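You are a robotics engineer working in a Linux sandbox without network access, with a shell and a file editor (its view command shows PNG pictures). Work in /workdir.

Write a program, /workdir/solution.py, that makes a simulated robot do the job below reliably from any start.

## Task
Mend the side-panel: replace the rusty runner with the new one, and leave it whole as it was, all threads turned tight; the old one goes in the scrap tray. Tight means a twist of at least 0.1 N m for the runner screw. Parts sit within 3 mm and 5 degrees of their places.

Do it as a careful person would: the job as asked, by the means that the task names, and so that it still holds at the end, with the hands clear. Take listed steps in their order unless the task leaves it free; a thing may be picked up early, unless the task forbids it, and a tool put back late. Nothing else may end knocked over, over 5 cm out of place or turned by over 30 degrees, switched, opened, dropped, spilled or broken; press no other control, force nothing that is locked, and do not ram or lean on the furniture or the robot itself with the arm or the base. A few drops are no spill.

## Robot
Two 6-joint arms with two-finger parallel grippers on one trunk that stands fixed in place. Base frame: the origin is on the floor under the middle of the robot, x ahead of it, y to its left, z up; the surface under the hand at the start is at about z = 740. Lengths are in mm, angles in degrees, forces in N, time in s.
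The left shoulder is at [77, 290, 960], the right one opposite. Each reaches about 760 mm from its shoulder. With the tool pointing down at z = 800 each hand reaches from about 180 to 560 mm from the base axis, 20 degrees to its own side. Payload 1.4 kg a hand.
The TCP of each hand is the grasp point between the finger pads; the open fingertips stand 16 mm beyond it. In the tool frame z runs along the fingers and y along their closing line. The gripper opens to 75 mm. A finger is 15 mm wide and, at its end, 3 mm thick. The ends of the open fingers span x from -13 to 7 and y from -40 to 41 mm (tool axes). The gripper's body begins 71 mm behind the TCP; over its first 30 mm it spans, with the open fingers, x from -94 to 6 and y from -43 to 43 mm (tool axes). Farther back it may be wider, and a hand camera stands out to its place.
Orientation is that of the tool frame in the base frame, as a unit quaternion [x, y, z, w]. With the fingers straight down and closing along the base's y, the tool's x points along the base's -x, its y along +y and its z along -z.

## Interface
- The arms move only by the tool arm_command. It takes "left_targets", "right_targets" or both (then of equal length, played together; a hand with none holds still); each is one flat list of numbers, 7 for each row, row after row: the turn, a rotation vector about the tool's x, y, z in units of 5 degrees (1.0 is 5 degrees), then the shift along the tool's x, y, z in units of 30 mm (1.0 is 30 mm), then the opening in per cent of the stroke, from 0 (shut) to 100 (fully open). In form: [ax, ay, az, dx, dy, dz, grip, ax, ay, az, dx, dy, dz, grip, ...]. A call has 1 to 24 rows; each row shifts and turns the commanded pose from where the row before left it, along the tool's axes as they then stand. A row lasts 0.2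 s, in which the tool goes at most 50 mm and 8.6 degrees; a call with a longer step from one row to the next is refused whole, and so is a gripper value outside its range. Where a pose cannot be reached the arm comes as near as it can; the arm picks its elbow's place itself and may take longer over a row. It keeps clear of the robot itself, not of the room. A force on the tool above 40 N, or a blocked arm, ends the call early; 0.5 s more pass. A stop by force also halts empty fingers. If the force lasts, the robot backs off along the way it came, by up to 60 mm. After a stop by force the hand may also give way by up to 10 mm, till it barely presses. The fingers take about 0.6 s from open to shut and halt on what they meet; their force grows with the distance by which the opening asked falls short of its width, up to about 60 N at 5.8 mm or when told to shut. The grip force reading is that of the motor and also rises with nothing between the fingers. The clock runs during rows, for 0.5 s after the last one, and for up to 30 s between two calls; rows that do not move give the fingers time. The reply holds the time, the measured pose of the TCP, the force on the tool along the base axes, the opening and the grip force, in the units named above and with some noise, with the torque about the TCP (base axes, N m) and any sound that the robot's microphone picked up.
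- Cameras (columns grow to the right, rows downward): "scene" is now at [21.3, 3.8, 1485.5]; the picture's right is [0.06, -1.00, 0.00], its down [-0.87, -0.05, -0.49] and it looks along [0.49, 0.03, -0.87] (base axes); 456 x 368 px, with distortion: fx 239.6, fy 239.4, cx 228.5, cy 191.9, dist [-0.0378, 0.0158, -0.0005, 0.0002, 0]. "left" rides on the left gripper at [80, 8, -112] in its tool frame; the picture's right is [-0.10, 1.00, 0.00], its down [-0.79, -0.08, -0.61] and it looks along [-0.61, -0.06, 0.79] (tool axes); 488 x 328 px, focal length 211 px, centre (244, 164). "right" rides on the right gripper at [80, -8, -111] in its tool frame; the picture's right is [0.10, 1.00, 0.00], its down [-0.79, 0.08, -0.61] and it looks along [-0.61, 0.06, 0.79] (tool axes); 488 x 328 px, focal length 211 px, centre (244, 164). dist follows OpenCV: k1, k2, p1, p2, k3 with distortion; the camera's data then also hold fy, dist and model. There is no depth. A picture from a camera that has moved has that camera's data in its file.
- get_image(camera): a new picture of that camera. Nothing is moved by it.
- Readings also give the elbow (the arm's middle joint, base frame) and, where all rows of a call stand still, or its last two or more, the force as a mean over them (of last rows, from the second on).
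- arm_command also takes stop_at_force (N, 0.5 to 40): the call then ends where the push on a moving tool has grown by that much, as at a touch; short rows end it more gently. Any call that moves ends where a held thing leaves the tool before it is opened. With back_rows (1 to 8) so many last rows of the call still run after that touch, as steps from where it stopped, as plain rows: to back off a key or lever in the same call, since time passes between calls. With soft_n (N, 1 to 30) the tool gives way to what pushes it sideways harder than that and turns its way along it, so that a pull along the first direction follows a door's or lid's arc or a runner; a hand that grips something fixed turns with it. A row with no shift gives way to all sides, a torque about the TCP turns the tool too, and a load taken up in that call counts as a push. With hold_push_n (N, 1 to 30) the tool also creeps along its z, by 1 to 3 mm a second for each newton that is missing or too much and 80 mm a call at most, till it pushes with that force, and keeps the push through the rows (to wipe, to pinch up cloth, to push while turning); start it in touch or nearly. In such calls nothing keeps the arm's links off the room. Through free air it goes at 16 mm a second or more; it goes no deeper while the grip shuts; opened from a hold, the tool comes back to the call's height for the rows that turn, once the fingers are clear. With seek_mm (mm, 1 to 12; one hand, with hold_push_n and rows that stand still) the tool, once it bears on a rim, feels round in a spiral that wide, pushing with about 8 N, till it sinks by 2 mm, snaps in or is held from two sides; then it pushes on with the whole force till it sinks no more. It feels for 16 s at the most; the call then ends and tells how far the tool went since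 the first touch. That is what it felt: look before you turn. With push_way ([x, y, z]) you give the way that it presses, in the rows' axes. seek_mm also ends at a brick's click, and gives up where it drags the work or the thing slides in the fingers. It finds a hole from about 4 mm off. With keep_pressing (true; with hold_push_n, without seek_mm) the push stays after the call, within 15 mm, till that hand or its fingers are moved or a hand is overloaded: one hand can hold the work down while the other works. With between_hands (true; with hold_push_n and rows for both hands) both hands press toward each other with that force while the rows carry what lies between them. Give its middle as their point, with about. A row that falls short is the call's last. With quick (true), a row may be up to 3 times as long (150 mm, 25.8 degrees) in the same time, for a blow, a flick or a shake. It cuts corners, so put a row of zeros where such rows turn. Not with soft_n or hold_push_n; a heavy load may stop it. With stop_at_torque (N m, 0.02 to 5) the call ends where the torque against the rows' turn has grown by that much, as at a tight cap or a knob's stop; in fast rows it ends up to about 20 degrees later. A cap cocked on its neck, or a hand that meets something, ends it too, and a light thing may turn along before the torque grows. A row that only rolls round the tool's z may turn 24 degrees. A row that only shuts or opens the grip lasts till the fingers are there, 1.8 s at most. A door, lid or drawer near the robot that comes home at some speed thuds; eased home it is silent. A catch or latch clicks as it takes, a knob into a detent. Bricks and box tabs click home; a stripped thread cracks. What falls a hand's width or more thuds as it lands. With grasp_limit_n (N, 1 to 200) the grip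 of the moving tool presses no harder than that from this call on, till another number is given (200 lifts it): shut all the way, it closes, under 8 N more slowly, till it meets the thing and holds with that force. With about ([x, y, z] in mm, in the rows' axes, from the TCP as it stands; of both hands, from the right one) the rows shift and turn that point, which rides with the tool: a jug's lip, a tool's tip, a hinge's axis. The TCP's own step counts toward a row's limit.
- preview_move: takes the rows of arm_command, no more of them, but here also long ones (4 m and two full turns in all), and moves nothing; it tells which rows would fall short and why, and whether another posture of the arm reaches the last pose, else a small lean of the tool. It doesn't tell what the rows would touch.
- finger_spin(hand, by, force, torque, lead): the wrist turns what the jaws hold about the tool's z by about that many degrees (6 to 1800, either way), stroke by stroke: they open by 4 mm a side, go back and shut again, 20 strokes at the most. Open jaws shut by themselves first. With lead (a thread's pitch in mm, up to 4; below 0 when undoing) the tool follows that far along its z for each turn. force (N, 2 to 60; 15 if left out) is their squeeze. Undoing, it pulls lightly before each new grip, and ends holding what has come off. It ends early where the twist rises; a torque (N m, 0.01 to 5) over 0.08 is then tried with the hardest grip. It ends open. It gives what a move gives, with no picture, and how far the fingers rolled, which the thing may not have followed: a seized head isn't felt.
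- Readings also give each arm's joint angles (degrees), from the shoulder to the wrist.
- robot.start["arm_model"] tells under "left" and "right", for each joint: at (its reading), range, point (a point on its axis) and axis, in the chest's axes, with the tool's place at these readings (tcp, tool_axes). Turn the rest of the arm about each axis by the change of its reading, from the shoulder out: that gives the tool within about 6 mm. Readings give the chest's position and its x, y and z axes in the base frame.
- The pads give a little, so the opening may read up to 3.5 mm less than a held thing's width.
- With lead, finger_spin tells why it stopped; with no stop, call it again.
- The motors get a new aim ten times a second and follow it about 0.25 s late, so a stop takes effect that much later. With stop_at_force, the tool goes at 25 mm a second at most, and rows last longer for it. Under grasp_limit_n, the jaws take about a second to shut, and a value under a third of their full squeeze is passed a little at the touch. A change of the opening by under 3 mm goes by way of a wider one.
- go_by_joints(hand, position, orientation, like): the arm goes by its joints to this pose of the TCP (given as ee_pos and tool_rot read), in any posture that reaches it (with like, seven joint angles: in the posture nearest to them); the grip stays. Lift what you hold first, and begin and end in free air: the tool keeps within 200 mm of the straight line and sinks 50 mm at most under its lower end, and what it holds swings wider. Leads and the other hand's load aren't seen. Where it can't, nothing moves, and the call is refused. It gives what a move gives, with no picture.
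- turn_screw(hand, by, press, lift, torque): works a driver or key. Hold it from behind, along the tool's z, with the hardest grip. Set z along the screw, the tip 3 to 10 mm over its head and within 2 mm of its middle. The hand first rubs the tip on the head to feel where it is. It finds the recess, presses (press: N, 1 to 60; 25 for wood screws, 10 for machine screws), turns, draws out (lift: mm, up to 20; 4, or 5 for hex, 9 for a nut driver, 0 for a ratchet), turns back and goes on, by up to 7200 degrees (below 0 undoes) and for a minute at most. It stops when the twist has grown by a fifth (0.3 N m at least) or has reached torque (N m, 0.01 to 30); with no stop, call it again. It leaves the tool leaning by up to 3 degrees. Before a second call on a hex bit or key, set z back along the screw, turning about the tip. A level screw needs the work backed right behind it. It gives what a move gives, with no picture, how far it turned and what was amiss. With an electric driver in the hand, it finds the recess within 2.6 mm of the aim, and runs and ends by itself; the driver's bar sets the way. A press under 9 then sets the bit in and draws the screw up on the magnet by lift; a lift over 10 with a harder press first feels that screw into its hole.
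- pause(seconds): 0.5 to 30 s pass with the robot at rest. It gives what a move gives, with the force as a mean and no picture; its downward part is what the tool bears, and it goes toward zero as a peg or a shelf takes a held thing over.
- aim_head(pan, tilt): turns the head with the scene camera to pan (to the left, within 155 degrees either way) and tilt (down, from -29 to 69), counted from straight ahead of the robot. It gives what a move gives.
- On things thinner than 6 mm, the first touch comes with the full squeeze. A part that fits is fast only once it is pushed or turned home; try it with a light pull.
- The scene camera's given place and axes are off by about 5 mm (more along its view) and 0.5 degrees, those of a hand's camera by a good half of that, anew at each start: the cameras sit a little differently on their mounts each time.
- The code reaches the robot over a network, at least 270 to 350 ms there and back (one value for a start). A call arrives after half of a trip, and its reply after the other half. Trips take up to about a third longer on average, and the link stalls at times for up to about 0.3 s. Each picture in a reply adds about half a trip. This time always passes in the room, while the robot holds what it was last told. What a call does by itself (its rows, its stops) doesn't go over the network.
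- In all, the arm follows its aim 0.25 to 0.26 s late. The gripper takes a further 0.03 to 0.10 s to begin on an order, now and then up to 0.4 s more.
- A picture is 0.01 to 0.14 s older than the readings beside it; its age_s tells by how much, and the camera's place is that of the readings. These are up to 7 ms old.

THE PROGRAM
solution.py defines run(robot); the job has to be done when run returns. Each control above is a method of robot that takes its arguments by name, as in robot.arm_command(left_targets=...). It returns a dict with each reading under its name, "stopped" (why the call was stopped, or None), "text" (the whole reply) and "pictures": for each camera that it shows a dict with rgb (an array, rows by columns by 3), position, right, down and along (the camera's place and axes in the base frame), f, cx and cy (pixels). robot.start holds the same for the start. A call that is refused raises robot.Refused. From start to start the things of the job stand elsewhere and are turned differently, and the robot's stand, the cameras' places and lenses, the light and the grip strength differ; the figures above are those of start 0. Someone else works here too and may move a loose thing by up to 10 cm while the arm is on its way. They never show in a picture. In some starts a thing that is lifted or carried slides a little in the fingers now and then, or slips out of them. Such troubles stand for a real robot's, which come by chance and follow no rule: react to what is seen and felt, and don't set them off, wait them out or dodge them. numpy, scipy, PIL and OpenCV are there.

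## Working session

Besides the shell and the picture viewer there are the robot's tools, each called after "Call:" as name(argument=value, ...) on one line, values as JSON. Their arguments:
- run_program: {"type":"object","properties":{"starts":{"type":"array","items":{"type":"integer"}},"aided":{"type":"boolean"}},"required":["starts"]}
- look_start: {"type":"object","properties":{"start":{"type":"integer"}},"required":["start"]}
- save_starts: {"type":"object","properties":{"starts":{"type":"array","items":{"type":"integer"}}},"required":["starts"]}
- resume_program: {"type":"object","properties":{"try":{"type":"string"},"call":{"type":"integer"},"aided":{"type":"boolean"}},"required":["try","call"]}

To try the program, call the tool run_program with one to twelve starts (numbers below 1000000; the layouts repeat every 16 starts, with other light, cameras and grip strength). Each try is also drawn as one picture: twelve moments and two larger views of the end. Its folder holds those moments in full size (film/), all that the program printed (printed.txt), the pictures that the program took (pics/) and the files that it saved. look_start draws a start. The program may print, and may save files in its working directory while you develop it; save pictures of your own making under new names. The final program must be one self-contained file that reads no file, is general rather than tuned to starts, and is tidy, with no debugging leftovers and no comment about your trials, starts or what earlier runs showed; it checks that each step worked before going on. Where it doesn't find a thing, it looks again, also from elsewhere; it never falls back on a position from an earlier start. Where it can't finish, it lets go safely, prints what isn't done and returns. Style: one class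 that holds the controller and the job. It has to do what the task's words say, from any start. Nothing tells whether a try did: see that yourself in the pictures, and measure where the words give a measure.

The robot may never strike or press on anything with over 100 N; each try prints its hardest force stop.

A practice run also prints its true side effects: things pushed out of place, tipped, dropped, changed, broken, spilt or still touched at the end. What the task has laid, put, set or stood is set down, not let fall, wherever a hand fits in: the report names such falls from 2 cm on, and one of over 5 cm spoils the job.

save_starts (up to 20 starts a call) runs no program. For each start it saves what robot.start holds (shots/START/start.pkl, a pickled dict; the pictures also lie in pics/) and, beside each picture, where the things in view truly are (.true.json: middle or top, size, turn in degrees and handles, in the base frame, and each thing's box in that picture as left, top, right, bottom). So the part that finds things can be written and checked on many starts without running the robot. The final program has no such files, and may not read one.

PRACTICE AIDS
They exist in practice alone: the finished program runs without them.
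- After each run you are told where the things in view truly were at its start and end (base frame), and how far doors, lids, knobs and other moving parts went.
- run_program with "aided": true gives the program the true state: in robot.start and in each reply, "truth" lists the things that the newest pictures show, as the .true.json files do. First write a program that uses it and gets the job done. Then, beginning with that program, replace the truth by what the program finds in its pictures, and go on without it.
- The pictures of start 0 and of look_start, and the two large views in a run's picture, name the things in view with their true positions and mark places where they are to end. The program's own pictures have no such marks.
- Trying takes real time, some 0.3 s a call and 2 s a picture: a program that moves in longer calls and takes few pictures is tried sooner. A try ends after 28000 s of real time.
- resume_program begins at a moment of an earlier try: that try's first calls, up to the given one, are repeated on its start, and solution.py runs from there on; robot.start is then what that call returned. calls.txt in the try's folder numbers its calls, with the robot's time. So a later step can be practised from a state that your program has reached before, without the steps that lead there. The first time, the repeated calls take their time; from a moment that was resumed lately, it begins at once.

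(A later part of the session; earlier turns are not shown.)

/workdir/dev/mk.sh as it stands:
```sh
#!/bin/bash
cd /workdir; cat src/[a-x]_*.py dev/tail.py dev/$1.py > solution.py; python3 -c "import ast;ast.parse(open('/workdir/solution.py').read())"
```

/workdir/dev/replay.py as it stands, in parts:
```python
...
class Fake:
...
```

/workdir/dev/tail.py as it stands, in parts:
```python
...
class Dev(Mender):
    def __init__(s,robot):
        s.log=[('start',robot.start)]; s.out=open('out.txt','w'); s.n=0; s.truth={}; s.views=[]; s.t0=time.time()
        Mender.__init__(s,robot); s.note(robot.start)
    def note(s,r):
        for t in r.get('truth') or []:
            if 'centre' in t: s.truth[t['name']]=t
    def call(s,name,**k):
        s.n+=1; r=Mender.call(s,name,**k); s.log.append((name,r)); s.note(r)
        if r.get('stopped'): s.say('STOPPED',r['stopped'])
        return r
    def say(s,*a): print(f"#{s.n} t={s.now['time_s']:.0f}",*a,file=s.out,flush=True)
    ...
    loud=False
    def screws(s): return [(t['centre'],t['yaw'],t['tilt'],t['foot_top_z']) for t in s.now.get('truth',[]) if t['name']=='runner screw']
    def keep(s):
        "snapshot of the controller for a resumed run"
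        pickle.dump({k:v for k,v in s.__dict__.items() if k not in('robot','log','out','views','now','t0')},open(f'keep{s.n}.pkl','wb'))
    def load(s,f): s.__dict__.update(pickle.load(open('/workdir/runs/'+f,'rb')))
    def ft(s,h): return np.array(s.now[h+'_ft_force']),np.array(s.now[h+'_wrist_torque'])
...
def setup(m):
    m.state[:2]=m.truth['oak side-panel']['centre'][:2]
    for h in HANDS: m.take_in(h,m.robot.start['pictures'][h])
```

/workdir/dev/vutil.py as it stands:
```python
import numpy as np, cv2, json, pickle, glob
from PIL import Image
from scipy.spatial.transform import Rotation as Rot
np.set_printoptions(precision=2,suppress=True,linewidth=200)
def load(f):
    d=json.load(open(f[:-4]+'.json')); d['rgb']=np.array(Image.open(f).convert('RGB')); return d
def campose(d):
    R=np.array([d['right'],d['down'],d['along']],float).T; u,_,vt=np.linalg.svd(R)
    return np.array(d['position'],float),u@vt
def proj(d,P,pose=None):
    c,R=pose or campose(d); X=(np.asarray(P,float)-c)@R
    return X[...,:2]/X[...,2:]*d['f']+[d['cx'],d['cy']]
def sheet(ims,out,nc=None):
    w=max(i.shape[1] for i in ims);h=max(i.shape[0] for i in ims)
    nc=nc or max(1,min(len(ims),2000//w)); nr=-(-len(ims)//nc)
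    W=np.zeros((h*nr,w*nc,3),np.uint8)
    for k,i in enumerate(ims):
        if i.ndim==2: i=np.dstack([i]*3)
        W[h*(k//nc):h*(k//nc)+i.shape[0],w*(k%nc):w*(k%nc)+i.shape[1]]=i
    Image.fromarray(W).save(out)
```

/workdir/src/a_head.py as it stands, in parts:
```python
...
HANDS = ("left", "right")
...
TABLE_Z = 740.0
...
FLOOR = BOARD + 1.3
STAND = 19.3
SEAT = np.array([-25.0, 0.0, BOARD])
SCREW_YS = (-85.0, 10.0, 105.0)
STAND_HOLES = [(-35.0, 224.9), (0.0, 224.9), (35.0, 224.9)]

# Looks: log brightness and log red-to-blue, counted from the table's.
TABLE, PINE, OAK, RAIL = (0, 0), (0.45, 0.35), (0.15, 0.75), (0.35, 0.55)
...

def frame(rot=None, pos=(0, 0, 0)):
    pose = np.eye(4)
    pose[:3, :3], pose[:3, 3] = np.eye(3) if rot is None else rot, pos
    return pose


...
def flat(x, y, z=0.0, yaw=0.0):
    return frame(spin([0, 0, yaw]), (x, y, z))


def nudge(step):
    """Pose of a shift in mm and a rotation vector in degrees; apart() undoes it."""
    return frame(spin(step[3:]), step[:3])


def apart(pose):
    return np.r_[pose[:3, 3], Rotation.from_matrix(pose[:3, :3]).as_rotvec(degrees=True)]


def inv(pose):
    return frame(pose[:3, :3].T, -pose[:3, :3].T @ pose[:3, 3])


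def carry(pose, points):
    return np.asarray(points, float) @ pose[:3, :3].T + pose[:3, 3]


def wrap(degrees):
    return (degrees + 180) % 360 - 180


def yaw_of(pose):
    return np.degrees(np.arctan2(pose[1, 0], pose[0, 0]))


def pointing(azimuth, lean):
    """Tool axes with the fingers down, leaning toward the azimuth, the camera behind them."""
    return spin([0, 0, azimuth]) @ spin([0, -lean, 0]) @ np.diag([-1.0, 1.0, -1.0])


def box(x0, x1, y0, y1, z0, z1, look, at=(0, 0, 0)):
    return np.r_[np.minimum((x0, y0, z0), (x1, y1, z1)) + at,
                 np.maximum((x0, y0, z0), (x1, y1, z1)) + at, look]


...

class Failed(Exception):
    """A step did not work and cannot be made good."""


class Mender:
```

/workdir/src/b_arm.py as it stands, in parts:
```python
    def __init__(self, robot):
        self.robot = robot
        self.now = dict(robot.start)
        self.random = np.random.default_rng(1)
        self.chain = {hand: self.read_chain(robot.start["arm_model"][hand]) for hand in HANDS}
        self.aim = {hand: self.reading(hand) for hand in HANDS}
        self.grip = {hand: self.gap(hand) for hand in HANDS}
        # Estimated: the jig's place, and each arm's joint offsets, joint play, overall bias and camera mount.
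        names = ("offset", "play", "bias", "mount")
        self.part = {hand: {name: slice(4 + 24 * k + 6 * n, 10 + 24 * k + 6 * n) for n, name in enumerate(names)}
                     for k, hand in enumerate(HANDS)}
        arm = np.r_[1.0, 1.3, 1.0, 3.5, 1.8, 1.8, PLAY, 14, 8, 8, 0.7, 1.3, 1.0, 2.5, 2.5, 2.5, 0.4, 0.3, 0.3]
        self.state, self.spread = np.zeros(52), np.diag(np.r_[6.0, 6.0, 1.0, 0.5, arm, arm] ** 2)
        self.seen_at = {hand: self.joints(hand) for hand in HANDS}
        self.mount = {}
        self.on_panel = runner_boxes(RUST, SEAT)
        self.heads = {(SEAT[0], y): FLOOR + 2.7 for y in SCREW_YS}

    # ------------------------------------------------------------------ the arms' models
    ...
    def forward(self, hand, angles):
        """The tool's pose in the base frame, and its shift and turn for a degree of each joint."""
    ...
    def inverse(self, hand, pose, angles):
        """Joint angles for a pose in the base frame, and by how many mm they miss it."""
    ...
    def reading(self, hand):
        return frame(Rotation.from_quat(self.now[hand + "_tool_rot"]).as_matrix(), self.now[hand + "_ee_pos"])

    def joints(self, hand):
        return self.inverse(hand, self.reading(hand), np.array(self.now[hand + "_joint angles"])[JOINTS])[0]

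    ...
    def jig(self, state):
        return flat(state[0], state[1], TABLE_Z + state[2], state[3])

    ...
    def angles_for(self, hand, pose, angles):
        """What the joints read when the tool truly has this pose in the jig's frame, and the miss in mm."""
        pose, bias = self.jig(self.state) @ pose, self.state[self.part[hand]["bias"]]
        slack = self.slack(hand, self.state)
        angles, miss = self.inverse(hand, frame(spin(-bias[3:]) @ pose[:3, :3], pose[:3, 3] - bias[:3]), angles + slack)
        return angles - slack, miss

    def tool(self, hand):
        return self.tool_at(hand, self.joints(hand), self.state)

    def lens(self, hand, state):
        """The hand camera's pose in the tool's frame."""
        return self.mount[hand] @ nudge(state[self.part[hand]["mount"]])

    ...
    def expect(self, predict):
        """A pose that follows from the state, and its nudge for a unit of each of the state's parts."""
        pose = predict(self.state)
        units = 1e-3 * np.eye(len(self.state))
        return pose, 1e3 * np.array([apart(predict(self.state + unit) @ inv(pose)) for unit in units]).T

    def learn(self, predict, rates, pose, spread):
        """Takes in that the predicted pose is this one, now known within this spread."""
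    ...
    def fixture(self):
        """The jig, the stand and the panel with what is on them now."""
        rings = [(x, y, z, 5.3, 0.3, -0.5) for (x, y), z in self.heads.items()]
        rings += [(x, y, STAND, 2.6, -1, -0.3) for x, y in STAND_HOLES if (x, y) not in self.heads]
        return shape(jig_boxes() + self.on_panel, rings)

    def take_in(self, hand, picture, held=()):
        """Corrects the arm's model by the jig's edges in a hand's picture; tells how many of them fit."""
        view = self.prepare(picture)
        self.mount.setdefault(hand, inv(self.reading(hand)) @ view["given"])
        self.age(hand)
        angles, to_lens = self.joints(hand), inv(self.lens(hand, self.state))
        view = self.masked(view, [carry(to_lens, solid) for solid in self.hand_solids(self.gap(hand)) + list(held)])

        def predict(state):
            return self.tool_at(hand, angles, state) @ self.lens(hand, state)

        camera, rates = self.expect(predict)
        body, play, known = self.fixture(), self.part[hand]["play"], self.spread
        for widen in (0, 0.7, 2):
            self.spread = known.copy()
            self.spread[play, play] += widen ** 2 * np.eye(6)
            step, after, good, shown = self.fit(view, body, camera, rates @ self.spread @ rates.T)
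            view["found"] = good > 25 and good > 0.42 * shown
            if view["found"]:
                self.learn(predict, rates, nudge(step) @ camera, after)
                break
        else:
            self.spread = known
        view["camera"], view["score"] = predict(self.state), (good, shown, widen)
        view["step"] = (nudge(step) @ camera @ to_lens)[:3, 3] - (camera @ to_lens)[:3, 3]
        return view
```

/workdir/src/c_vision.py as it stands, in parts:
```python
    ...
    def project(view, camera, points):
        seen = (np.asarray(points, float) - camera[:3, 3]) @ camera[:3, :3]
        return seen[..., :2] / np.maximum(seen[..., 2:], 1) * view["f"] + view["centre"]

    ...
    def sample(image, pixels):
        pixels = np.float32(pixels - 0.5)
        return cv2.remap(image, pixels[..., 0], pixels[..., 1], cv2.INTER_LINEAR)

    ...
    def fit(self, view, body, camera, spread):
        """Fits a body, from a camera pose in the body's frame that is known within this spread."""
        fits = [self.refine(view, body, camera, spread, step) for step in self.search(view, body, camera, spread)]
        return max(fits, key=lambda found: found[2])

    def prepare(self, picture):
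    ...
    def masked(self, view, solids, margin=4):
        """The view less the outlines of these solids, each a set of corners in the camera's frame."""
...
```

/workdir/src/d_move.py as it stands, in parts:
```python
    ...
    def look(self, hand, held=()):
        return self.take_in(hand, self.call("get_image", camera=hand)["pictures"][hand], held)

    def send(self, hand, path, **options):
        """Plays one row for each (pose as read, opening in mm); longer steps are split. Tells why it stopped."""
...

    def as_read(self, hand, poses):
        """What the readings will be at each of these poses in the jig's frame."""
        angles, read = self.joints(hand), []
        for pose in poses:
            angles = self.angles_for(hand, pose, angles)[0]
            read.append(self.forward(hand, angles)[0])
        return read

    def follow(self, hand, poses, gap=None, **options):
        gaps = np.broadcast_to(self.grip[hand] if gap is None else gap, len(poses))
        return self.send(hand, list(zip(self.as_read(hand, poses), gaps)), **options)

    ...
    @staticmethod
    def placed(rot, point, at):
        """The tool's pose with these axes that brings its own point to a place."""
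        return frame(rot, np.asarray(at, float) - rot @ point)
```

```bash
cd /workdir; python3 - <<'E'
import re
p='src/a_head.py'; s=open(p).read()
s=s.replace('''STAND_HOLES = [(-35.0, 224.9), (0.0, 224.9), (35.0, 224.9)]
''','''PANEL_HOLES = [(SEAT[0], y, FLOOR) for y in SCREW_YS]
STAND_HOLES = [(x, 224.9, STAND) for x in (-35.0, 0.0, 35.0)]
SHANK = 10.6
TURNS = 6                       # from tight to the thread's end, 1 mm each
CRUISE = 75.0                   # height of the fingertips on their way
''')
s=s.replace('''def box(x0''','''def placed(rot, point, at):
    """The tool's pose with these axes that brings its own point to a place."""
    return frame(rot, np.asarray(at, float) - rot @ point)


def pinch_point(lean):
    """The point of the tool that is level with the fingertips' lowest corner and suits a screw's axis."""
    angle = np.radians(lean)
    back = 1 + 0.7 / np.tan(angle)
    return np.array([6 - back * np.cos(angle), 0, 16 + back * np.sin(angle)])


def raised(pose, height):
    return flat(0, 0, height) @ pose


def box(x0''')
s=s.replace('''class Failed''','''def fingertips(gap):
    """The outline of both fingers as a hand's camera sees it, in the tool's frame."""
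    lines = [((6.4, 2.3, 14), (7.4, 5.8, -10), 1), ((7.4, 6.9, -15), (8.4, 14.1, -35), 1),
             ((-9.3, 0, 10), (-26.6, 0, -14), -1)]
    rows = []
    for side in (-1, 1):
        for *ends, sign in lines:
            start, end = (np.array(ends) + (0, gap / 2, 0)) * (1, side, 1)
            along = (end - start) / np.linalg.norm(end - start)
            rows += [[*point, *along, side * sign, 0] for point in np.linspace(start, end, 12)]
    rows = np.array(rows)
    return {"boxes": np.array([box(0, 1, 0, 1, 900, 901, TABLE)]), "ground": TABLE,
            "points": rows[:, :3], "along": rows[:, 3:6], "contrast": rows[:, 6:]}


class Failed''')
open(p,'w').write(s)

p='src/b_arm.py'; s=open(p).read()
s=s.replace("2.5, 2.5, 2.5, 0.4, 0.3, 0.3]","2.2, 3.0, 3.0, 0.3, 0.3, 0.3]")
s=s.replace('''        self.heads = {(SEAT[0], y): FLOOR + 2.7 for y in SCREW_YS}
''','''        self.screws = {hole: 0.0 for hole in PANEL_HOLES}     # how high each stands out of its hole
        self.lag = {hand: np.zeros(6) for hand in HANDS}
        self.hidden = []
''')
s=s.replace('''        rings = [(x, y, z, 5.3, 0.3, -0.5) for (x, y), z in self.heads.items()]
        rings += [(x, y, STAND, 2.6, -1, -0.3) for x, y in STAND_HOLES if (x, y) not in self.heads]
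''','''        rings = [(x, y, z + out + 2.7, 5.3, 0.3, -0.5) for (x, y, z), out in self.screws.items()]
        rings += [(*hole, 2.6, -1, -0.3) for hole in STAND_HOLES if hole not in self.screws]
''')
s=s.replace('''    def take_in(''','''    def find_mount(self, hand, picture):
        """Learns from the open fingers' outline how the hand's camera sits; tells whether they showed."""
        view = self.prepare(picture)
        self.mount[hand] = inv(self.reading(hand)) @ view["given"]

        def predict(state):
            return self.lens(hand, state)

        camera, rates = self.expect(predict)
        step, after, good, _ = self.fit(view, fingertips(self.gap(hand)), camera, rates @ self.spread @ rates.T)
        if good > 40:
            self.learn(predict, rates, nudge(step) @ camera, after)
        return good > 40

    def take_in(''')
s=s.replace('''        self.mount.setdefault(hand, inv(self.reading(hand)) @ view["given"])
''','')
s=s.replace('''        body, play, known =''','''        view = self.masked(view, [carry(inv(camera), solid) for solid in self.hidden])
        body, play, known =''')
s=s.replace('''            if view["found"]:
                self.learn(predict, rates, nudge(step) @ camera, after)
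                break
        else:
            self.spread = known
''','''            if view["found"] or shown < 25:
                break
        if view["found"]:
            self.learn(predict, rates, nudge(step) @ camera, after)
        else:
            self.spread = known
''')
open(p,'w').write(s)

p='src/d_move.py'; s=open(p).read()
s=s[:s.index('    def as_read')]+'''    def follow(self, hand, poses, gap=None, lag=0, **options):
        """Plays a row for each of these poses in the jig's frame, aimed so as to allow for a lag of the joints."""
        angles, path = self.joints(hand), []
        for pose in poses:
            angles = self.angles_for(hand, pose, angles)[0]
            path.append((self.forward(hand, angles - lag)[0], self.grip[hand] if gap is None else gap))
        return self.send(hand, path, **options)

    def squeeze(self, hand, gap):
        return self.send(hand, [(self.aim[hand], gap)])

    def bearing(self, hand, place):
        """The direction from the shoulder to a place in the jig's frame."""
        x, y, _ = place - carry(inv(self.jig(self.state)), self.chain[hand]["point"][0])
        return np.degrees(np.arctan2(y, x))

    def posture(self, hand, pose):
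        """Joint angles for a pose, and how many degrees they keep from where the arm is not to be trusted."""
        side, bearing = (1 if hand == "right" else -1), self.bearing(hand, pose[:3, 3])
        guess = np.array([side * (bearing + self.state[3]), 30, 80, 50, 90, side * wrap(bearing - yaw_of(pose) - 180)])
        angles, miss = self.angles_for(hand, pose, guess)
        low, high = self.chain[hand]["range"].T
        return angles, min(*(angles - low - 4), *(high - angles - 4), angles[2] - 42) - miss

    def ease(self, hand, poses):
        return min(self.posture(hand, pose)[1] for pose in poses)

    def route(self, hand, angles, poses):
        """Joint angles, a row apart, that lead evenly from these angles through the poses."""
        steps = []
        for pose in poses:
            goal = self.posture(hand, pose)[0]
            way = [self.forward(hand, between)[0] for between in np.linspace(angles, goal, 7)]
            moves = np.array([apart(inv(one) @ other) for one, other in zip(way, way[1:])])
            rows = 6 * max(np.linalg.norm(moves[:, :3], axis=1).max() / 46, np.linalg.norm(moves[:, 3:], axis=1).max() / 8)
            steps += list(np.linspace(angles, goal, int(rows) + 2)[1:])
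            angles = goal
        return steps

    def travel(self, hand, poses, gap=None):
        gap = self.grip[hand] if gap is None else gap
        steps = self.route(hand, self.joints(hand), poses)
        if self.send(hand, [(self.forward(hand, angles)[0], gap) for angles in steps]):
            raise Failed(f"the {hand} arm was stopped on its way")

    def lifted(self, hand, height=CRUISE):
        """The tool's pose straight above where it is, with the fingertips at least this high."""
        pose = self.tool(hand)
        return raised(pose, max(0, height - carry(pose, (6, 0, 16))[2]))

    def park(self, hand):
        side = 1 if hand == "left" else -1
        rest = inv(self.jig(self.state)) @ frame(pointing(25 * side, 10), (230, 420 * side, TABLE_Z + 220))
        if np.linalg.norm(self.tool(hand)[:3, 3] - rest[:3, 3]) > 60:
            self.travel(hand, [self.lifted(hand, 110), rest])

    def go_over(self, hand, pose, gap=None):
        """Clears the other arm away and brings this one to cruising height over a pose."""
        self.park(HANDS[hand == "left"])
        over = raised(pose, max(0, CRUISE - carry(pose, (6, 0, 16))[2]))
        far = np.linalg.norm(over[:2, 3] - self.tool(hand)[:2, 3]) > 220
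        self.travel(hand, [self.lifted(hand)] + [raised(over, 30)] * int(far) + [over], gap)

    def approach(self, hand, pose):
        """Comes down to a pose always by the same way, so that the joints' friction leaves the same lag."""
        angle = np.radians(self.bearing(hand, pose[:3, 3]))
        side = np.array([-np.sin(angle), np.cos(angle)])
        way = [(0, 22), (10, 34), (20, 34), (10, 28), (0, 19), (0, 11), (0, 5), (0, 0)]
        self.follow(hand, [flat(*side * swing, height) @ pose for swing, height in way], lag=self.lag[hand])
        self.lag[hand] = self.joints(hand) - self.inverse(hand, self.aim[hand], self.joints(hand))[0]

    def settle(self, hand, pose, point, tolerance, tries=5, look=True, held=()):
        """Hovers until the tool's point is where this pose has it; tells by how much it still misses."""
        for attempt in range(tries):
            self.approach(hand, pose)
            if look and attempt == 0:
                self.look(hand, held)
            miss = carry(self.tool(hand), point) - carry(pose, point)
            if np.linalg.norm(miss * (1, 1, 0.4)) < tolerance:
                break
        return miss

    def sink(self, hand, pose, depth, **options):
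        """Goes on slowly downward from a pose that was settled at."""
        depths = np.linspace(0, depth, int(np.ceil(abs(depth) / 4)) + 1)[1:]
        return self.follow(hand, [raised(pose, -down) for down in depths], lag=self.lag[hand], **options)
'''
open(p,'w').write(s)
E
cat > src/f_screws.py <<'E'

    # ------------------------------------------------------------------ screws

    def plan_turning(self, hole):
        """The hand, its lean and the half stroke that turn the screw in a hole soonest."""
        for half in (85, 70, 55, 40, 25):
            for lean in (14, 18, 23, 28):
                margins = {hand: self.ease(hand, [self.pinching(hand, hole, lean, turn) for turn in (-half, 0, half)])
                           for hand in HANDS}
                if max(margins.values()) > 0:
                    return max(margins, key=margins.get), lean, half
        raise Failed("a screw is out of reach")

    def plan_carrying(self, holes):
        """The hand and the one lean with which it reaches all these holes; a held screw keeps its tilt."""
        plans = []
        for hand in HANDS:
            for lean in range(14, 42, 3):
                poses = [raised(self.pinching(hand, hole, lean), height) for hole in holes for height in (0, 45)]
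                plans.append((min(self.ease(hand, poses), 6) - lean / 10, hand, lean))
        return max(plans)[1:]

    def pinching(self, hand, hole, lean, turn=0):
        """The pose with the fingertips on the surface, either side of a hole."""
        return placed(pointing(self.bearing(hand, hole) + turn, lean), pinch_point(lean), hole)

    def straddle(self, hand, pose, point, height=0):
        """Brings the open fingers down on either side of a screw, onto the surface or to a height over it."""
        self.go_over(hand, pose, 20)
        self.approach(hand, raised(pose, 22))
        self.look(hand)
        self.settle(hand, raised(pose, 13), point, 1.2, look=False)
        self.sink(hand, raised(pose, 13), 13 - height if height else 16)

    def turn_screw(self, hole, way):
        """Turns a screw with the fingertips until it resists: out to its thread's end (way 1) or tight (-1)."""
        hand, lean, half = self.plan_turning(hole)
        point = pinch_point(lean)
        self.straddle(hand, self.pinching(hand, hole, lean, -way * half), point)
        turned, fix = 0.0, np.zeros(3)
        while turned < (TURNS + 3) * 360:
            stroke = [raised(self.pinching(hand, hole, lean, way * turn), -6)
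                      for turn in np.linspace(-half, half, int(half / 11) + 2)]
            before = self.tool(hand)
            self.squeeze(hand, 0)
            self.note_grip = self.gap(hand)
            stopped = self.follow(hand, stroke[1:], quick=True, **({"stop_at_torque": 0.12} if turned > 1000 else {}))
            turned += way * wrap(yaw_of(self.tool(hand) @ inv(before)) - way * half) + half
            twist = -way * self.now[hand + "_wrist_torque"][2]
            self.say("stroke", round(turned), twist, self.note_grip, self.gap(hand), self.ft(hand)[0], self.screws_true(hole))
            if turned > (TURNS + 1) * 360:
                break
            self.squeeze(hand, 20)
            self.follow(hand, [flat(*fix * share) @ pose for share, pose in zip(np.linspace(0, 1, len(stroke)), stroke[::-1])][1:], quick=True)
            miss = carry(self.tool(hand), point) - hole
            fix[:2] -= 0.7 * miss[:2]
            self.say("   back", miss, fix)
        self.squeeze(hand, 20)
        self.screws[hole] = TURNS if way > 0 else 0.0
E
python3 - <<'E'
p='/workdir/dev/tail.py'; s=open(p).read()
s=s.replace("    def screws(s): return [(t['centre'],t['yaw'],t['tilt'],t['foot_top_z']) for t in s.now.get('truth',[]) if t['name']=='runner screw']",
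"""    def screws_true(s,near=None):
        T=[((np.array(t['centre'])-[*s.p0,740]).astype(int).tolist(),int(t['yaw']),t['tilt']) for t in s.now.get('truth') or [] if t['name']=='runner screw']
        return T if near is None else [t for t in T if np.hypot(t[0][0]-near[0],t[0][1]-near[1])<20]""")
s=s.replace("Mender.__init__(s,robot); s.note(robot.start)","Mender.__init__(s,robot); s.note(robot.start); s.p0=s.truth.get('oak side-panel',{}).get('centre',[0,0])[:2]")
s=s.replace("    for h in HANDS: m.take_in(h,m.robot.start['pictures'][h])","    for h in HANDS: m.find_mount(h,m.robot.start['pictures'][h]); m.take_in(h,m.robot.start['pictures'][h])")
s=s.replace("if r.get('stopped'): s.say('STOPPED',r['stopped'])","if r.get('stopped'): s.say('STOPPED',r['stopped'][:110])\n        for l in r.get('text','').splitlines():\n            if 'sound' in l.lower() or 'heard' in l.lower(): s.say('SOUND',l[:150])")
open(p,'w').write(s)
E
cat > dev/plan1.py <<'E'
import sys; sys.path.insert(0,'/workdir/dev')
from replay import *
for k in range(16):
    s=pickle.load(open(f'/workdir/shots/{k}/start.pkl','rb')); m=Mender(Fake(s))
    T={t['name']:t for t in json.load(open(f'/workdir/shots/{k}/pics/000_scene.true.json'))['things'] if 'centre' in t}
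    m.state[:2]=T['oak side-panel']['centre'][:2]; t=time.time(); out=[]
    for a,b in zip(PANEL_HOLES,STAND_HOLES):
        h,l=m.plan_carrying([a,b]); out+=[m.plan_turning(a),(h[0],l,round(m.ease(h,[raised(m.pinching(h,x,l),z) for x in(a,b) for z in(0,45)])))]
    print(k,m.state[:2],*out,'%.1fs'%(time.time()-t))
E
python3 dev/plan1.py
```

```text
0 [440. -20.] ('right', 14, 85) ('l', 20, 10) ('right', 14, 85) ('l', 14, 31) ('left', 14, 85) ('l', 14, 46) 1.4s
1 [440. -20.] ('right', 14, 85) ('l', 20, 10) ('right', 14, 85) ('l', 14, 31) ('left', 14, 85) ('l', 14, 46) 1.4s
2 [490. -20.] ('right', 14, 85) ('l', 29, 14) ('right', 14, 85) ('l', 14, 11) ('left', 14, 85) ('l', 14, 31) 1.9s
3 [440. -20.] ('right', 14, 85) ('l', 20, 10) ('right', 14, 85) ('l', 14, 31) ('left', 14, 85) ('l', 14, 46) 1.4s
4 [440.  30.] ('right', 14, 85) ('l', 14, 16) ('left', 14, 85) ('l', 14, 43) ('left', 14, 85) ('l', 14, 48) 1.8s
5 [490. -70.] ('right', 14, 85) ('r', 35, 14) ('right', 14, 85) ('l', 20, 8) ('left', 14, 85) ('l', 14, 25) 1.7s
6 [490. -70.] ('right', 14, 85) ('r', 35, 14) ('right', 14, 85) ('l', 20, 8) ('left', 14, 85) ('l', 14, 25) 1.7s
7 [440.  80.] ('left', 14, 85) ('l', 14, 32) ('left', 14, 85) ('l', 14, 46) ('left', 14, 85) ('l', 14, 48) 1.3s
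8 [440.  30.] ('right', 14, 85) ('l', 14, 16) ('left', 14, 85) ('l', 14, 43) ('left', 14, 85) ('l', 14, 48) 1.2s
9 [440. -20.] ('right', 14, 85) ('l', 20, 10) ('right', 14, 85) ('l', 14, 31) ('left', 14, 85) ('l', 14, 46) 0.8s
10 [540.  80.] ('right', 23, 55) ('l', 23, 13) ('left', 14, 85) ('l', 14, 16) ('left', 14, 85) ('l', 14, 9) 1.7s
11 [490. -70.] ('right', 14, 85) ('r', 35, 14) ('right', 14, 85) ('l', 20, 8) ('left', 14, 85) ('l', 14, 25) 1.1s
12 [440. -20.] ('right', 14, 85) ('l', 20, 10) ('right', 14, 85) ('l', 14, 31) ('left', 14, 85) ('l', 14, 46) 1.4s
13 [540. -70.] ('right', 14, 85) ('r', 41, 9) ('right', 14, 85) ('l', 29, 9) ('left', 18, 70) ('l', 20, 13) 1.6s
14 [490. -70.] ('right', 14, 85) ('r', 35, 14) ('right', 14, 85) ('l', 20, 8) ('left', 14, 85) ('l', 14, 25) 1.1s
15 [ 440. -120.] ('right', 14, 85) ('r', 17, 7) ('right', 14, 85) ('l', 20, 7) ('right', 14, 85) ('l', 14, 30) 0.7s
```

```bash
cd /workdir; cat >> src/f_screws.py <<'E'

    def take_screw(self, hand, lean, hole):
        """Draws a loose screw out of its hole; gives the pose of its tip in the tool's frame."""
        out = self.screws[hole]
        self.straddle(hand, self.pinching(hand, hole, lean), pinch_point(lean), out * 2 / 3)
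        self.say("straddle", carry(self.tool(hand), pinch_point(lean)) - hole, self.ft(hand)[0])
        self.squeeze(hand, 0)
        self.look(hand)
        pose = self.tool(hand)
        self.say("pinch", carry(pose, pinch_point(lean)) - hole, self.gap(hand), self.ft(hand)[0], self.screws_true(hole))
        self.follow(hand, [raised(pose, height) for height in (5, 10, 15, 20, 26, 34)])
        self.say("lifted", self.gap(hand), self.ft(hand)[0], self.screws_true(hole))
        del self.screws[hole]
        return inv(pose) @ flat(hole[0], hole[1], hole[2] + out - SHANK, self.bearing(hand, hole))
E
cat > dev/e14.py <<'E'
def job(m):
    setup(m); m.loud=True
    for h in HANDS: m.park(h)
    A=PANEL_HOLES[0]; B=STAND_HOLES[0]
    for h,hole in (('left',PANEL_HOLES[2]),('right',A)):
        for z,turn,lean in((110,0,15),(50,-50,15),(50,50,25)):
            p=raised(m.pinching(h,hole,lean,turn),z)
            if z>100: m.go_over(h,p,20)
            else: m.travel(h,[p])
            m.look(h)
    m.keep()
    m.turn_screw(A,1); m.keep()
    h,lean=m.plan_carrying([A,B]); tip=m.take_screw(h,lean,A); m.tip=tip; m.say(h,lean,tip[:3,3]); m.keep()
    P=flat(*B,m.bearing(h,B))@inv(tip)
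    m.go_over(h,P); m.approach(h,raised(P,16)); m.look(h)
    e=m.settle(h,raised(P,5),tip[:3,3],.5); m.say('hover',e,m.screws_true()); m.keep()
    m.sink(h,raised(P,5),16); m.say('sunk',carry(m.tool(h),tip[:3,3])-B,m.ft(h)[0],m.screws_true(B)); m.look(h); m.keep()
E
dev/mk.sh e14
```

```text
(no output)
```

Call:
run_program(starts=[0], aided=true)

```text
start 0: the program ran to its end; ended at 209 s after 100 calls; force stops 0; side effects: runner screw is still touched; picture: runs/016_start0/film.png
truly, at the start (base frame, mm): runner middle [450.0, -258.0, 746.0], turned 176.0 degrees; runner screw middle [415.0, 85.0, 765.0], turned -90.0 degrees; runner screw middle [415.0, -10.0, 765.0], turned -90.0 degrees; runner screw middle [415.0, -105.0, 765.0], turned -90.0 degrees; rusty runner middle [415.0, -20.0, 773.0], turned -90.0 degrees; scrap tray top [433.0, 336.0, 744.0], turned 6.0 degrees; oak side-panel middle [440.0, -20.0, 766.0], turned -90.0 degrees; scrap tray middle [433.0, 336.0, 754.0], turned 6.0 degrees; electric cross screwdriver middle [591.0, -21.0, 899.0], turned -111.0 degrees; cross screwdriver middle [394.0, -402.0, 755.0], turned -34.0 degrees; tool block middle [590.0, -21.0, 775.0], turned -111.0 degrees
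truly, at the end (base frame, mm): runner middle [450.0, -258.0, 746.0], turned 176.0 degrees; runner screw middle [415.0, 85.0, 765.0], turned -90.0 degrees; runner screw middle [415.0, -10.0, 765.0], turned -90.0 degrees; runner screw middle [405.0, 205.0, 759.0], turned -116.0 degrees; rusty runner middle [415.0, -20.0, 773.0], turned -90.0 degrees; scrap tray top [433.0, 336.0, 744.0], turned 6.0 degrees; scrap tray middle [433.0, 336.0, 754.0], turned 6.0 degrees; oak side-panel middle [440.0, -20.0, 766.0], turned -90.0 degrees; cross screwdriver middle [394.0, -402.0, 755.0], turned -34.0 degrees; tool block middle [590.0, -21.0, 775.0], turned -111.0 degrees; electric cross screwdriver shaft middle [590.0, -21.0, 795.0], turned to -0.0 degrees (shut 0.0, open 360.0); way bar (green end pushed in: it drives in; red: o middle [595.0, -23.0, 848.0], slid to -5.0 (shut -5.0, open 5.0); electric cross screwdriver middle [591.0, -21.0, 899.0], turned -111.0 degrees; leaflet middle [722.0, 334.0, 873.0], turned -84.0 degrees
truly, parts that move: way bar (green end pushed in: it drives in; red: o slides from -5 (shut) to 5 (open) mm: -5 at the start, -5 to -5 on the way, -5 at the end; electric cross screwdriver shaft turns from 0 (shut) to 360 (open) degrees: -0 at the start, -0 to -0 on the way, -0 at the end
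real s 415
```

```bash
cd /workdir; cut -c1-170 runs/016_start0/out.txt
```

```text
#4 t=11 look l 761/1134 w0 True [-0.6  2.2 -0.9]
#6 t=14 look l 265/428 w0 True [-1.  -0.3 -0.5]
#8 t=19 look l 446/677 w0 True [-0.4  1.5 -1.9]
#11 t=27 look r 792/1158 w0 True [-1.5 -1.6 -1. ]
#13 t=30 look r 451/676 w0 True [-1.7 -1.1 -1.3]
#15 t=35 look r 257/438 w0 True [ 0.2 -0.9  0.7]
#18 t=44 look r 299/457 w0 True [-1.2  0.3 -0.7]
#22 t=53 stroke 170 0.02 9.0 9.0 [-2.1 -0.2  1.5] [([-25, -85, 26], 80, 0)]
#24 t=56    back [ 3.44  0.59 -0.75] [-2.41 -0.41  0.  ]
#26 t=60 stroke 339 0.03 9.5 9.5 [-2.9  1.4 -0.2] [([-25, -85, 26], -110, 0)]
#28 t=64    back [-1.26 -2.04 -0.59] [-1.53  1.02  0.  ]
#30 t=68 stroke 508 0.01 9.5 9.4 [ 0.3 -0.2  1.4] [([-25, -85, 27], 59, 0)]
#32 t=72    back [-2.05 -0.36 -1.05] [-0.1   1.27  0.  ]
#34 t=76 stroke 677 0.04 9.4 9.4 [-2.7 -1.1  1.9] [([-25, -85, 27], -130, 0)]
#36 t=79    back [-3.87  1.17 -1.01] [2.61 0.45 0.  ]
#38 t=83 stroke 846 0.03 9.4 9.4 [-2.1 -0.5  1. ] [([-25, -85, 28], 40, 0)]
#40 t=87    back [ 3.33  2.71 -0.82] [ 0.28 -1.45  0.  ]
#42 t=91 stroke 1014 0.03 9.4 9.4 [-3.3 -0.5  1.7] [([-25, -85, 28], -147, 0)]
#44 t=94    back [ 0.63 -1.06 -0.97] [-0.16 -0.71  0.  ]
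#46 t=99 stroke 1183 0.04 9.5 9.5 [-2.5 -0.5  2.4] [([-25, -85, 29], 24, 0)]
#48 t=102    back [ 0.84 -2.59 -0.91] [-0.75  1.1   0.  ]
#50 t=107 stroke 1352 0.02 9.4 9.4 [-1.6  0.4  2.1] [([-25, -85, 29], -169, 0)]
#52 t=111    back [-4.11 -0.44 -0.9 ] [2.12 1.41 0.  ]
#54 t=115 stroke 1521 -0.02 9.4 9.4 [-2.7 -1.8  1. ] [([-25, -85, 30], 4, 0)]
#56 t=119    back [ 3.5   2.83 -0.94] [-0.33 -0.57  0.  ]
#58 t=122 stroke 1690 -0.04 9.5 9.5 [-0.1  1.   1.6] [([-25, -85, 30], 172, 0)]
#60 t=126    back [-2.23 -1.37 -0.84] [1.23 0.39 0.  ]
#62 t=130 stroke 1859 -0.01 9.5 9.5 [-2.8  0.   2.1] [([-25, -85, 31], -19, 0)]
#64 t=134    back [ 2.63  2.8  -0.83] [-0.61 -1.57  0.  ]
#66 t=138 stroke 2027 -0.0 9.5 9.5 [-1.9 -0.4  2.1] [([-25, -85, 31], 149, 0)]
#68 t=142    back [-0.61 -2.76 -0.86] [-0.18  0.36  0.  ]
#70 t=146 stroke 2197 0.01 9.4 9.4 [-4.8  0.2  1.6] [([-25, -85, 32], -41, 1)]
#72 t=150    back [ 2.88  2.21 -0.56] [-2.19 -1.19  0.  ]
#74 t=154 stroke 2366 -0.0 9.4 9.4 [-2.7  0.2  1.1] [([-24, -85, 32], 120, 1)]
#76 t=158    back [-0.69 -2.87 -0.94] [-1.71  0.82  0.  ]
#78 t=160 STOPPED stopped in row 3 (right hand): the torque grew by the amount asked; the commanded pose is now the measured one
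#78 t=160 stroke 2376 -0.04 9.4 9.5 [-1.4 -0.8 -0.4] [([-25, -85, 31], 44, 0)]
#80 t=165    back [-4.61  0.72 -1.27] [1.52 0.32 0.  ]
#82 t=169 stroke 2545 0.01 9.4 9.4 [-2.8 -0.1  1.5] [([-25, -85, 31], -145, 1)]
#87 t=183 look l 277/438 w0 True [ 1.9  2.6 -1. ]
#90 t=191 straddle [-0.54 -0.22  4.52] [0.2 0.1 0.5]
#92 t=192 look l 237/414 w0 True [0.5 0.6 0.3]
#92 t=192 pinch [-0.04  0.05  4.46] 9.4 [-1.   1.9  0.5] [([-25, -85, 31], -149, 0)]
#93 t=196 lifted 9.4 [ 0.2  0.2 -0.6] [([-29, -81, 46], -149, 1)]
#93 t=196 left 20 [ 6.29 -0.02 25.54]
#96 t=201 look l 556/833 w0 True [ 2.2 -0.3  1.2]
#98 t=205 look l 517/791 w0 True [1.2 0.2 0.3]
#98 t=205 hover [ 0.13  0.07 -0.31] [([-25, 105, 25], -90, 0), ([-25, 10, 25], -90, 0), ([-35, 225, 31], -116, 0)]
#99 t=208 sunk [ 0.19 -0.47 -7.46] [-0.5  0.1  6.4] [([-35, 225, 19], -116, 0)]
#100 t=208 look l 446/708 w0 True [ 1.  -0.   0.5]
```

```bash
cd /workdir; for r in runs/015_*; do echo $r $(stat -c '%y' $r/solution.py $r/pics/000_scene.png $r/out.txt $r/log.pkl $r/film.png | cut -c12-19) $(cat $r/printed.txt); done; sed -n 19,34p runs/016_start0/calls.txt; python3 - <<'E'
import pickle
L=pickle.load(open('/workdir/runs/016_start0/log.pkl','rb'))
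print(L[22][1]['text'][:1500]); print(L[22][1].keys())
E
```

```text
runs/015_start18 12:00:26 00:00:00 12:00:44 12:00:52 00:00:00 real s 25
runs/015_start20 11:59:46 00:00:00 11:59:47 12:00:13 00:00:00 real s 26
runs/015_start22 11:59:48 00:00:00 11:59:49 12:00:15 00:00:00 real s 26
runs/015_start23 12:00:26 00:00:00 12:00:40 12:00:55 00:00:00 real s 27
runs/015_start24 12:00:26 00:00:00 12:00:27 12:00:55 00:00:00 real s 28
runs/015_start25 12:00:26 00:00:00 12:00:28 12:00:54 00:00:00 real s 26
runs/015_start26 11:59:46 00:00:00 11:59:47 12:00:13 00:00:00 real s 26
runs/015_start29 12:01:02 00:00:00 12:01:03 12:01:34 00:00:00 real s 31
runs/015_start30 12:00:59 00:00:00 12:01:21 12:01:27 00:00:00 real s 27
runs/015_start31 11:59:49 00:00:00 11:59:49 12:00:17 00:00:00 real s 27
19 47.3 s arm_command
20 49.0 s arm_command
21 50.3 s arm_command
22 52.8 s arm_command
23 54.0 s arm_command
24 56.5 s arm_command
25 57.8 s arm_command
26 60.3 s arm_command
27 61.5 s arm_command
28 64.1 s arm_command
29 65.4 s arm_command
30 67.9 s arm_command
31 69.2 s arm_command
32 71.7 s arm_command
33 73.0 s arm_command
34 75.5 s arm_command
time_s: 52.8
left_ee_pos: [227.6, 429.5, 964.0]
left_tool_rot: [-0.221, 0.968, 0.046, 0.112]
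left_ft_force: [-0.3, -0.6, 0.0]
left_wrist_torque: [0.03, 0.01, -0.01]
left_finger_gap: 20.3
left_grasp_force: 0.0
left_joint angles: [-35.8, -16.8, 0.0, 121.7, 61.2, 89.9, -9.9]
left_elbow: [14.0, 267.0, 1213.1]
right_ee_pos: [417.0, -115.0, 785.5]
right_tool_rot: [0.82, -0.557, -0.128, -0.035]
right_ft_force: [-2.1, -0.2, 1.5]
right_wrist_torque: [-0.09, 0.07, -0.02]
right_finger_gap: 9.0
right_grasp_force: 60.2
right_joint angles: [27.3, 43.1, 0.0, 89.5, 50.9, 75.1, -84.6]
right_elbow: [238.1, -208.0, 1153.0]
right joints allow a turn about the tool's z of: [210.0, -30.0]
chest position: [0.0, -0.1, 960.0]
chest axes: [[1.0, 0.0, 0.0], [0.0, 1.0, 0.0], [0.0, 0.0, 1.0]]
head pan, tilt: [3.2, 60.8]
dict_keys(['stopped', 'text', 'time_s', 'left_ee_pos', 'left_tool_rot', 'left_ft_force', 'left_wrist_torque', 'left_finger_gap', 'left_grasp_force', 'left_joint angles', 'left_elbow', 'right_ee_pos', 'right_tool_rot', 'right_ft_force', 'right_wrist_torque', 'right_finger_gap', 'right_grasp_force', 'right_joint angles', 'right_elbow', "right joints allow a turn about the tool's z of", 'chest position', 'chest axes', 'head pan, tilt', 'truth', 'pictures'])
```

```bash
cd /workdir; cat > src/e_find.py <<'E'

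    # ------------------------------------------------------------------ finding things from the head

    def top_view(self, view, camera, height, yaw):
        """Cues from 0 to 1 on a level plane, in axes turned by yaw: rows run along x and columns along y."""
        points = carry(flat(0, 0, height, yaw), GRID)
        colour = np.log(np.float32(self.sample(view["rgb"], self.project(view, camera, points))) + 25)
        radius = np.linalg.norm(points[..., :2], axis=2)
        table = np.median(colour[radius < 400], axis=0)
        red, green, blue = np.moveaxis(colour - table, 2, 0)
        light = cv2.GaussianBlur((red + green + blue) / 3, (0, 0), 0.6)
        across, along = np.abs(np.gradient(light))
        edge = np.maximum(across - along, 0)
        cues = {"warm": (red - blue) / 0.4, "red": (2 * red - 3 * green + blue) / 0.5 - 0.4, "dark": -light / 0.6,
                "blue": (blue - red) / 0.5 - 1, "edge": edge / (edge + 0.04), "other": np.abs(light) / 0.3 - 1}
        return {name: np.float32(np.clip(cue, 0, 1)) for name, cue in cues.items()}

    def spot(self, view, camera, height, stencil, allowed=None, turn=360):
        """The level pose at which a stencil of (cue, x0, x1, y0, y1, weight) matches best, and its score."""
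        axis, kernels = GRID[:, 0, 0], {}
        axis = axis[np.abs(axis) < 280]
        for cue, x0, x1, y0, y1, weight in stencil:
            patch = np.outer((axis >= x0) & (axis <= x1), (axis >= y0) & (axis <= y1))
            kernels[cue] = kernels.get(cue, 0) + np.float32(patch * weight / patch.sum())
        best = (-np.inf, None)
        for yaw in range(0, turn, 4):
            cues, places = self.top_view(view, camera, height, yaw), carry(flat(0, 0, 0, yaw), GRID)
            score = sum(cv2.filter2D(cues[cue], -1, kernel) for cue, kernel in kernels.items())
            shoulders = carry(camera @ inv(view["given"]), [self.chain[hand]["point"][0] for hand in HANDS])
            score[np.linalg.norm(places[..., None, :2] - shoulders[:, :2], axis=3).min(2) > 640] = -np.inf
            if allowed:
                score[~allowed(places)] = -np.inf
            at = np.unravel_index(score.argmax(), score.shape)
            if score[at] > best[0]:
                best = score[at], flat(*places[at], yaw)
        return best[::-1]
E
python3 - <<'E'
p='/workdir/src/a_head.py'; s=open(p).read()
s=s.replace('''

def frame(''','''
# Stencils for the view from above: cue, x0, x1, y0, y1, weight.
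GRID = np.dstack([*np.mgrid[-600:601:4, -600:601:4], np.zeros((301, 301))])
JIG_STENCIL = [("warm", -85, 85, -172, 172, 2), ("warm", -120, 120, -200, 200, -2), ("warm", -60, 60, 208, 240, 0.3),
               ("dark", -45, -5, -125, 125, 0.4), ("dark", 5, 45, -125, 125, -0.4)]
TRAY_STENCIL = [("red", -50, 50, -145, 145, 2), ("red", -76, 76, -172, 172, -2)]
RUNNER_STENCIL = [("edge", -24, -16, -124, 124, 1), ("edge", 16, 24, -124, 124, 1), ("edge", -40, 40, -160, 160, -2),
                  ("dark", -12, 12, -122, -108, 0.6), ("dark", -28, 28, -140, -88, -0.6),
                  ("warm", -20, 20, -124, 124, -1)]


def frame(''',1)
open(p,'w').write(s)
E
cat > dev/find1.py <<'E'
import sys; sys.path.insert(0,'/workdir/dev')
from replay import *
def cases():
    for r in sorted(glob.glob('/workdir/runs/015_start*')):
        log=pickle.load(open(r+'/log.pkl','rb')); T={t['name']:t for n,x in log for t in x.get('truth') or [] if 'centre' in t}
        yield r[-2:],log[0][1],[x['pictures']['scene'] for n,x in log if 'scene' in (x.get('pictures') or {})][1],T
    if len(sys.argv)>1:
      for k in range(16):
        s=pickle.load(open(f'/workdir/shots/{k}/start.pkl','rb'))
        yield k,s,s['pictures']['scene'],{t['name']:t for t in json.load(open(f'/workdir/shots/{k}/pics/000_scene.true.json'))['things'] if 'centre' in t}
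if __name__=='__main__':
  ims=[]
  for k,s,pic,T in cases():
    m=Mender(Fake(s)); v=m.prepare(pic); t=time.time(); P=flat(450,0,TABLE_Z); cam=inv(P)@v['given']
    J,sc=m.spot(v,cam,20,JIG_STENCIL); cam=inv(J)@cam; J=P@J; p=np.array(T['oak side-panel']['centre'][:2])
    st,_,g,n=m.fit(v,m.fixture(),cam,np.diag(np.array([6,6,3,.3,.3,2.])**2)); cam=nudge(st)@cam; J2=v['given']@inv(cam)
    out=[k,'jig %.2f'%sc,J[:2,3]-p,round(yaw_of(J)),'%d/%d'%(g,n),apart(J2)-[*p,740,0,0,0]]
    for name,H,S,turn in(('scrap tray',18,TRAY_STENCIL,180),('runner',6,RUNNER_STENCIL,360)):
        R,sc=m.spot(v,cam,H,S,lambda q:(abs(q[...,0])>85)|(abs(q[...,1])>172),turn); t_=T.get(name)
        out+=[name[:3],'%.2f'%sc]+([(R[:2,3]-(t_['centre'][:2]-p)).round(),round(wrap(yaw_of(R)-90-t_['yaw']))] if t_ else [])
    print(*out,'%.1fs'%(time.time()-t))
    c=m.top_view(v,cam,6,0); ims.append(np.uint8(255*np.dstack([c['warm'],c['other'],c['dark']]))[80:230][::-1,::-1])
  sheet([cv2.resize(i,None,fx=2,fy=2) for i in ims[:9]],'/workdir/view/a.png',3)
E
python3 dev/find1.py
```

```text
18 jig 1.06 [-8. -4.] 0 724/1267 [-8.98 -1.37 -3.05  0.04 -0.05  0.25] scr 0.72 [ 2. -2.] 0 run 0.85 [-442. -134.] 90 10.5s
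20 jig 1.10 [-2.  2.] 0 772/1282 [-1.35  3.54 -0.86 -0.02 -0.11 -0.2 ] scr 0.74 [0. 1.] 0 run 0.83 [-1.  1.] -1 8.8s
22 jig 1.04 [ 4. 14.] 0 770/1277 [-1.79 15.15  4.88  0.18 -0.09 -0.56] scr 0.65 [1. 1.] 0 run 1.10 [-572. -200.] -97 9.8s
23 jig 1.03 [10. -4.] 0 727/1271 [ 7.42 -1.92 -1.82 -0.16 -0.12 -0.11] scr 0.67 [ 0. -2.] 2 run 0.87 [-326. -235.] -85 10.5s
24 jig 1.09 [-10.  -2.] 0 711/1271 [-5.76  2.27 -9.4  -0.13  0.12 -0.45] scr 0.73 [ 1. -1.] -1 run 0.88 [0. 4.] -1 10.0s
25 jig 1.04 [-2. -4.] 0 735/1245 [-1.9  -0.4  -1.13  0.05  0.01 -0.23] scr 0.73 [ 1. -2.] 2 run 0.85 [ -34. -386.] -55 11.4s
26 jig 0.98 [-2.97 -5.75] 4 760/1249 [-8.33 -2.09  2.61 -0.02 -0.05  0.21] scr 0.71 [1. 2.] -1 run 1.02 [-763.  602.] 114 11.5s
29 jig 0.98 [ 2. -6.] 0 772/1291 [ 1.7  -3.65 -2.94 -0.05 -0.01  0.26] scr 0.74 [ 2. -2.] -1 run 1.03 [-701. -153.] 90 11.7s
30 jig 1.03 [ -8. -10.] 0 812/1266 [-6.07 -5.28 -6.14  0.05  0.13  0.17] scr 0.72 [-0. -2.] 1 run 0.83 [-445.  -66.] 101 12.3s
31 jig 1.08 [10.  0.] 0 752/1261 [ 7.45 -1.04 -0.59  0.07 -0.07 -0.08] scr 0.74 [-1. -2.] 2 run 0.80 [  -2. -291.] 156 12.2s
```

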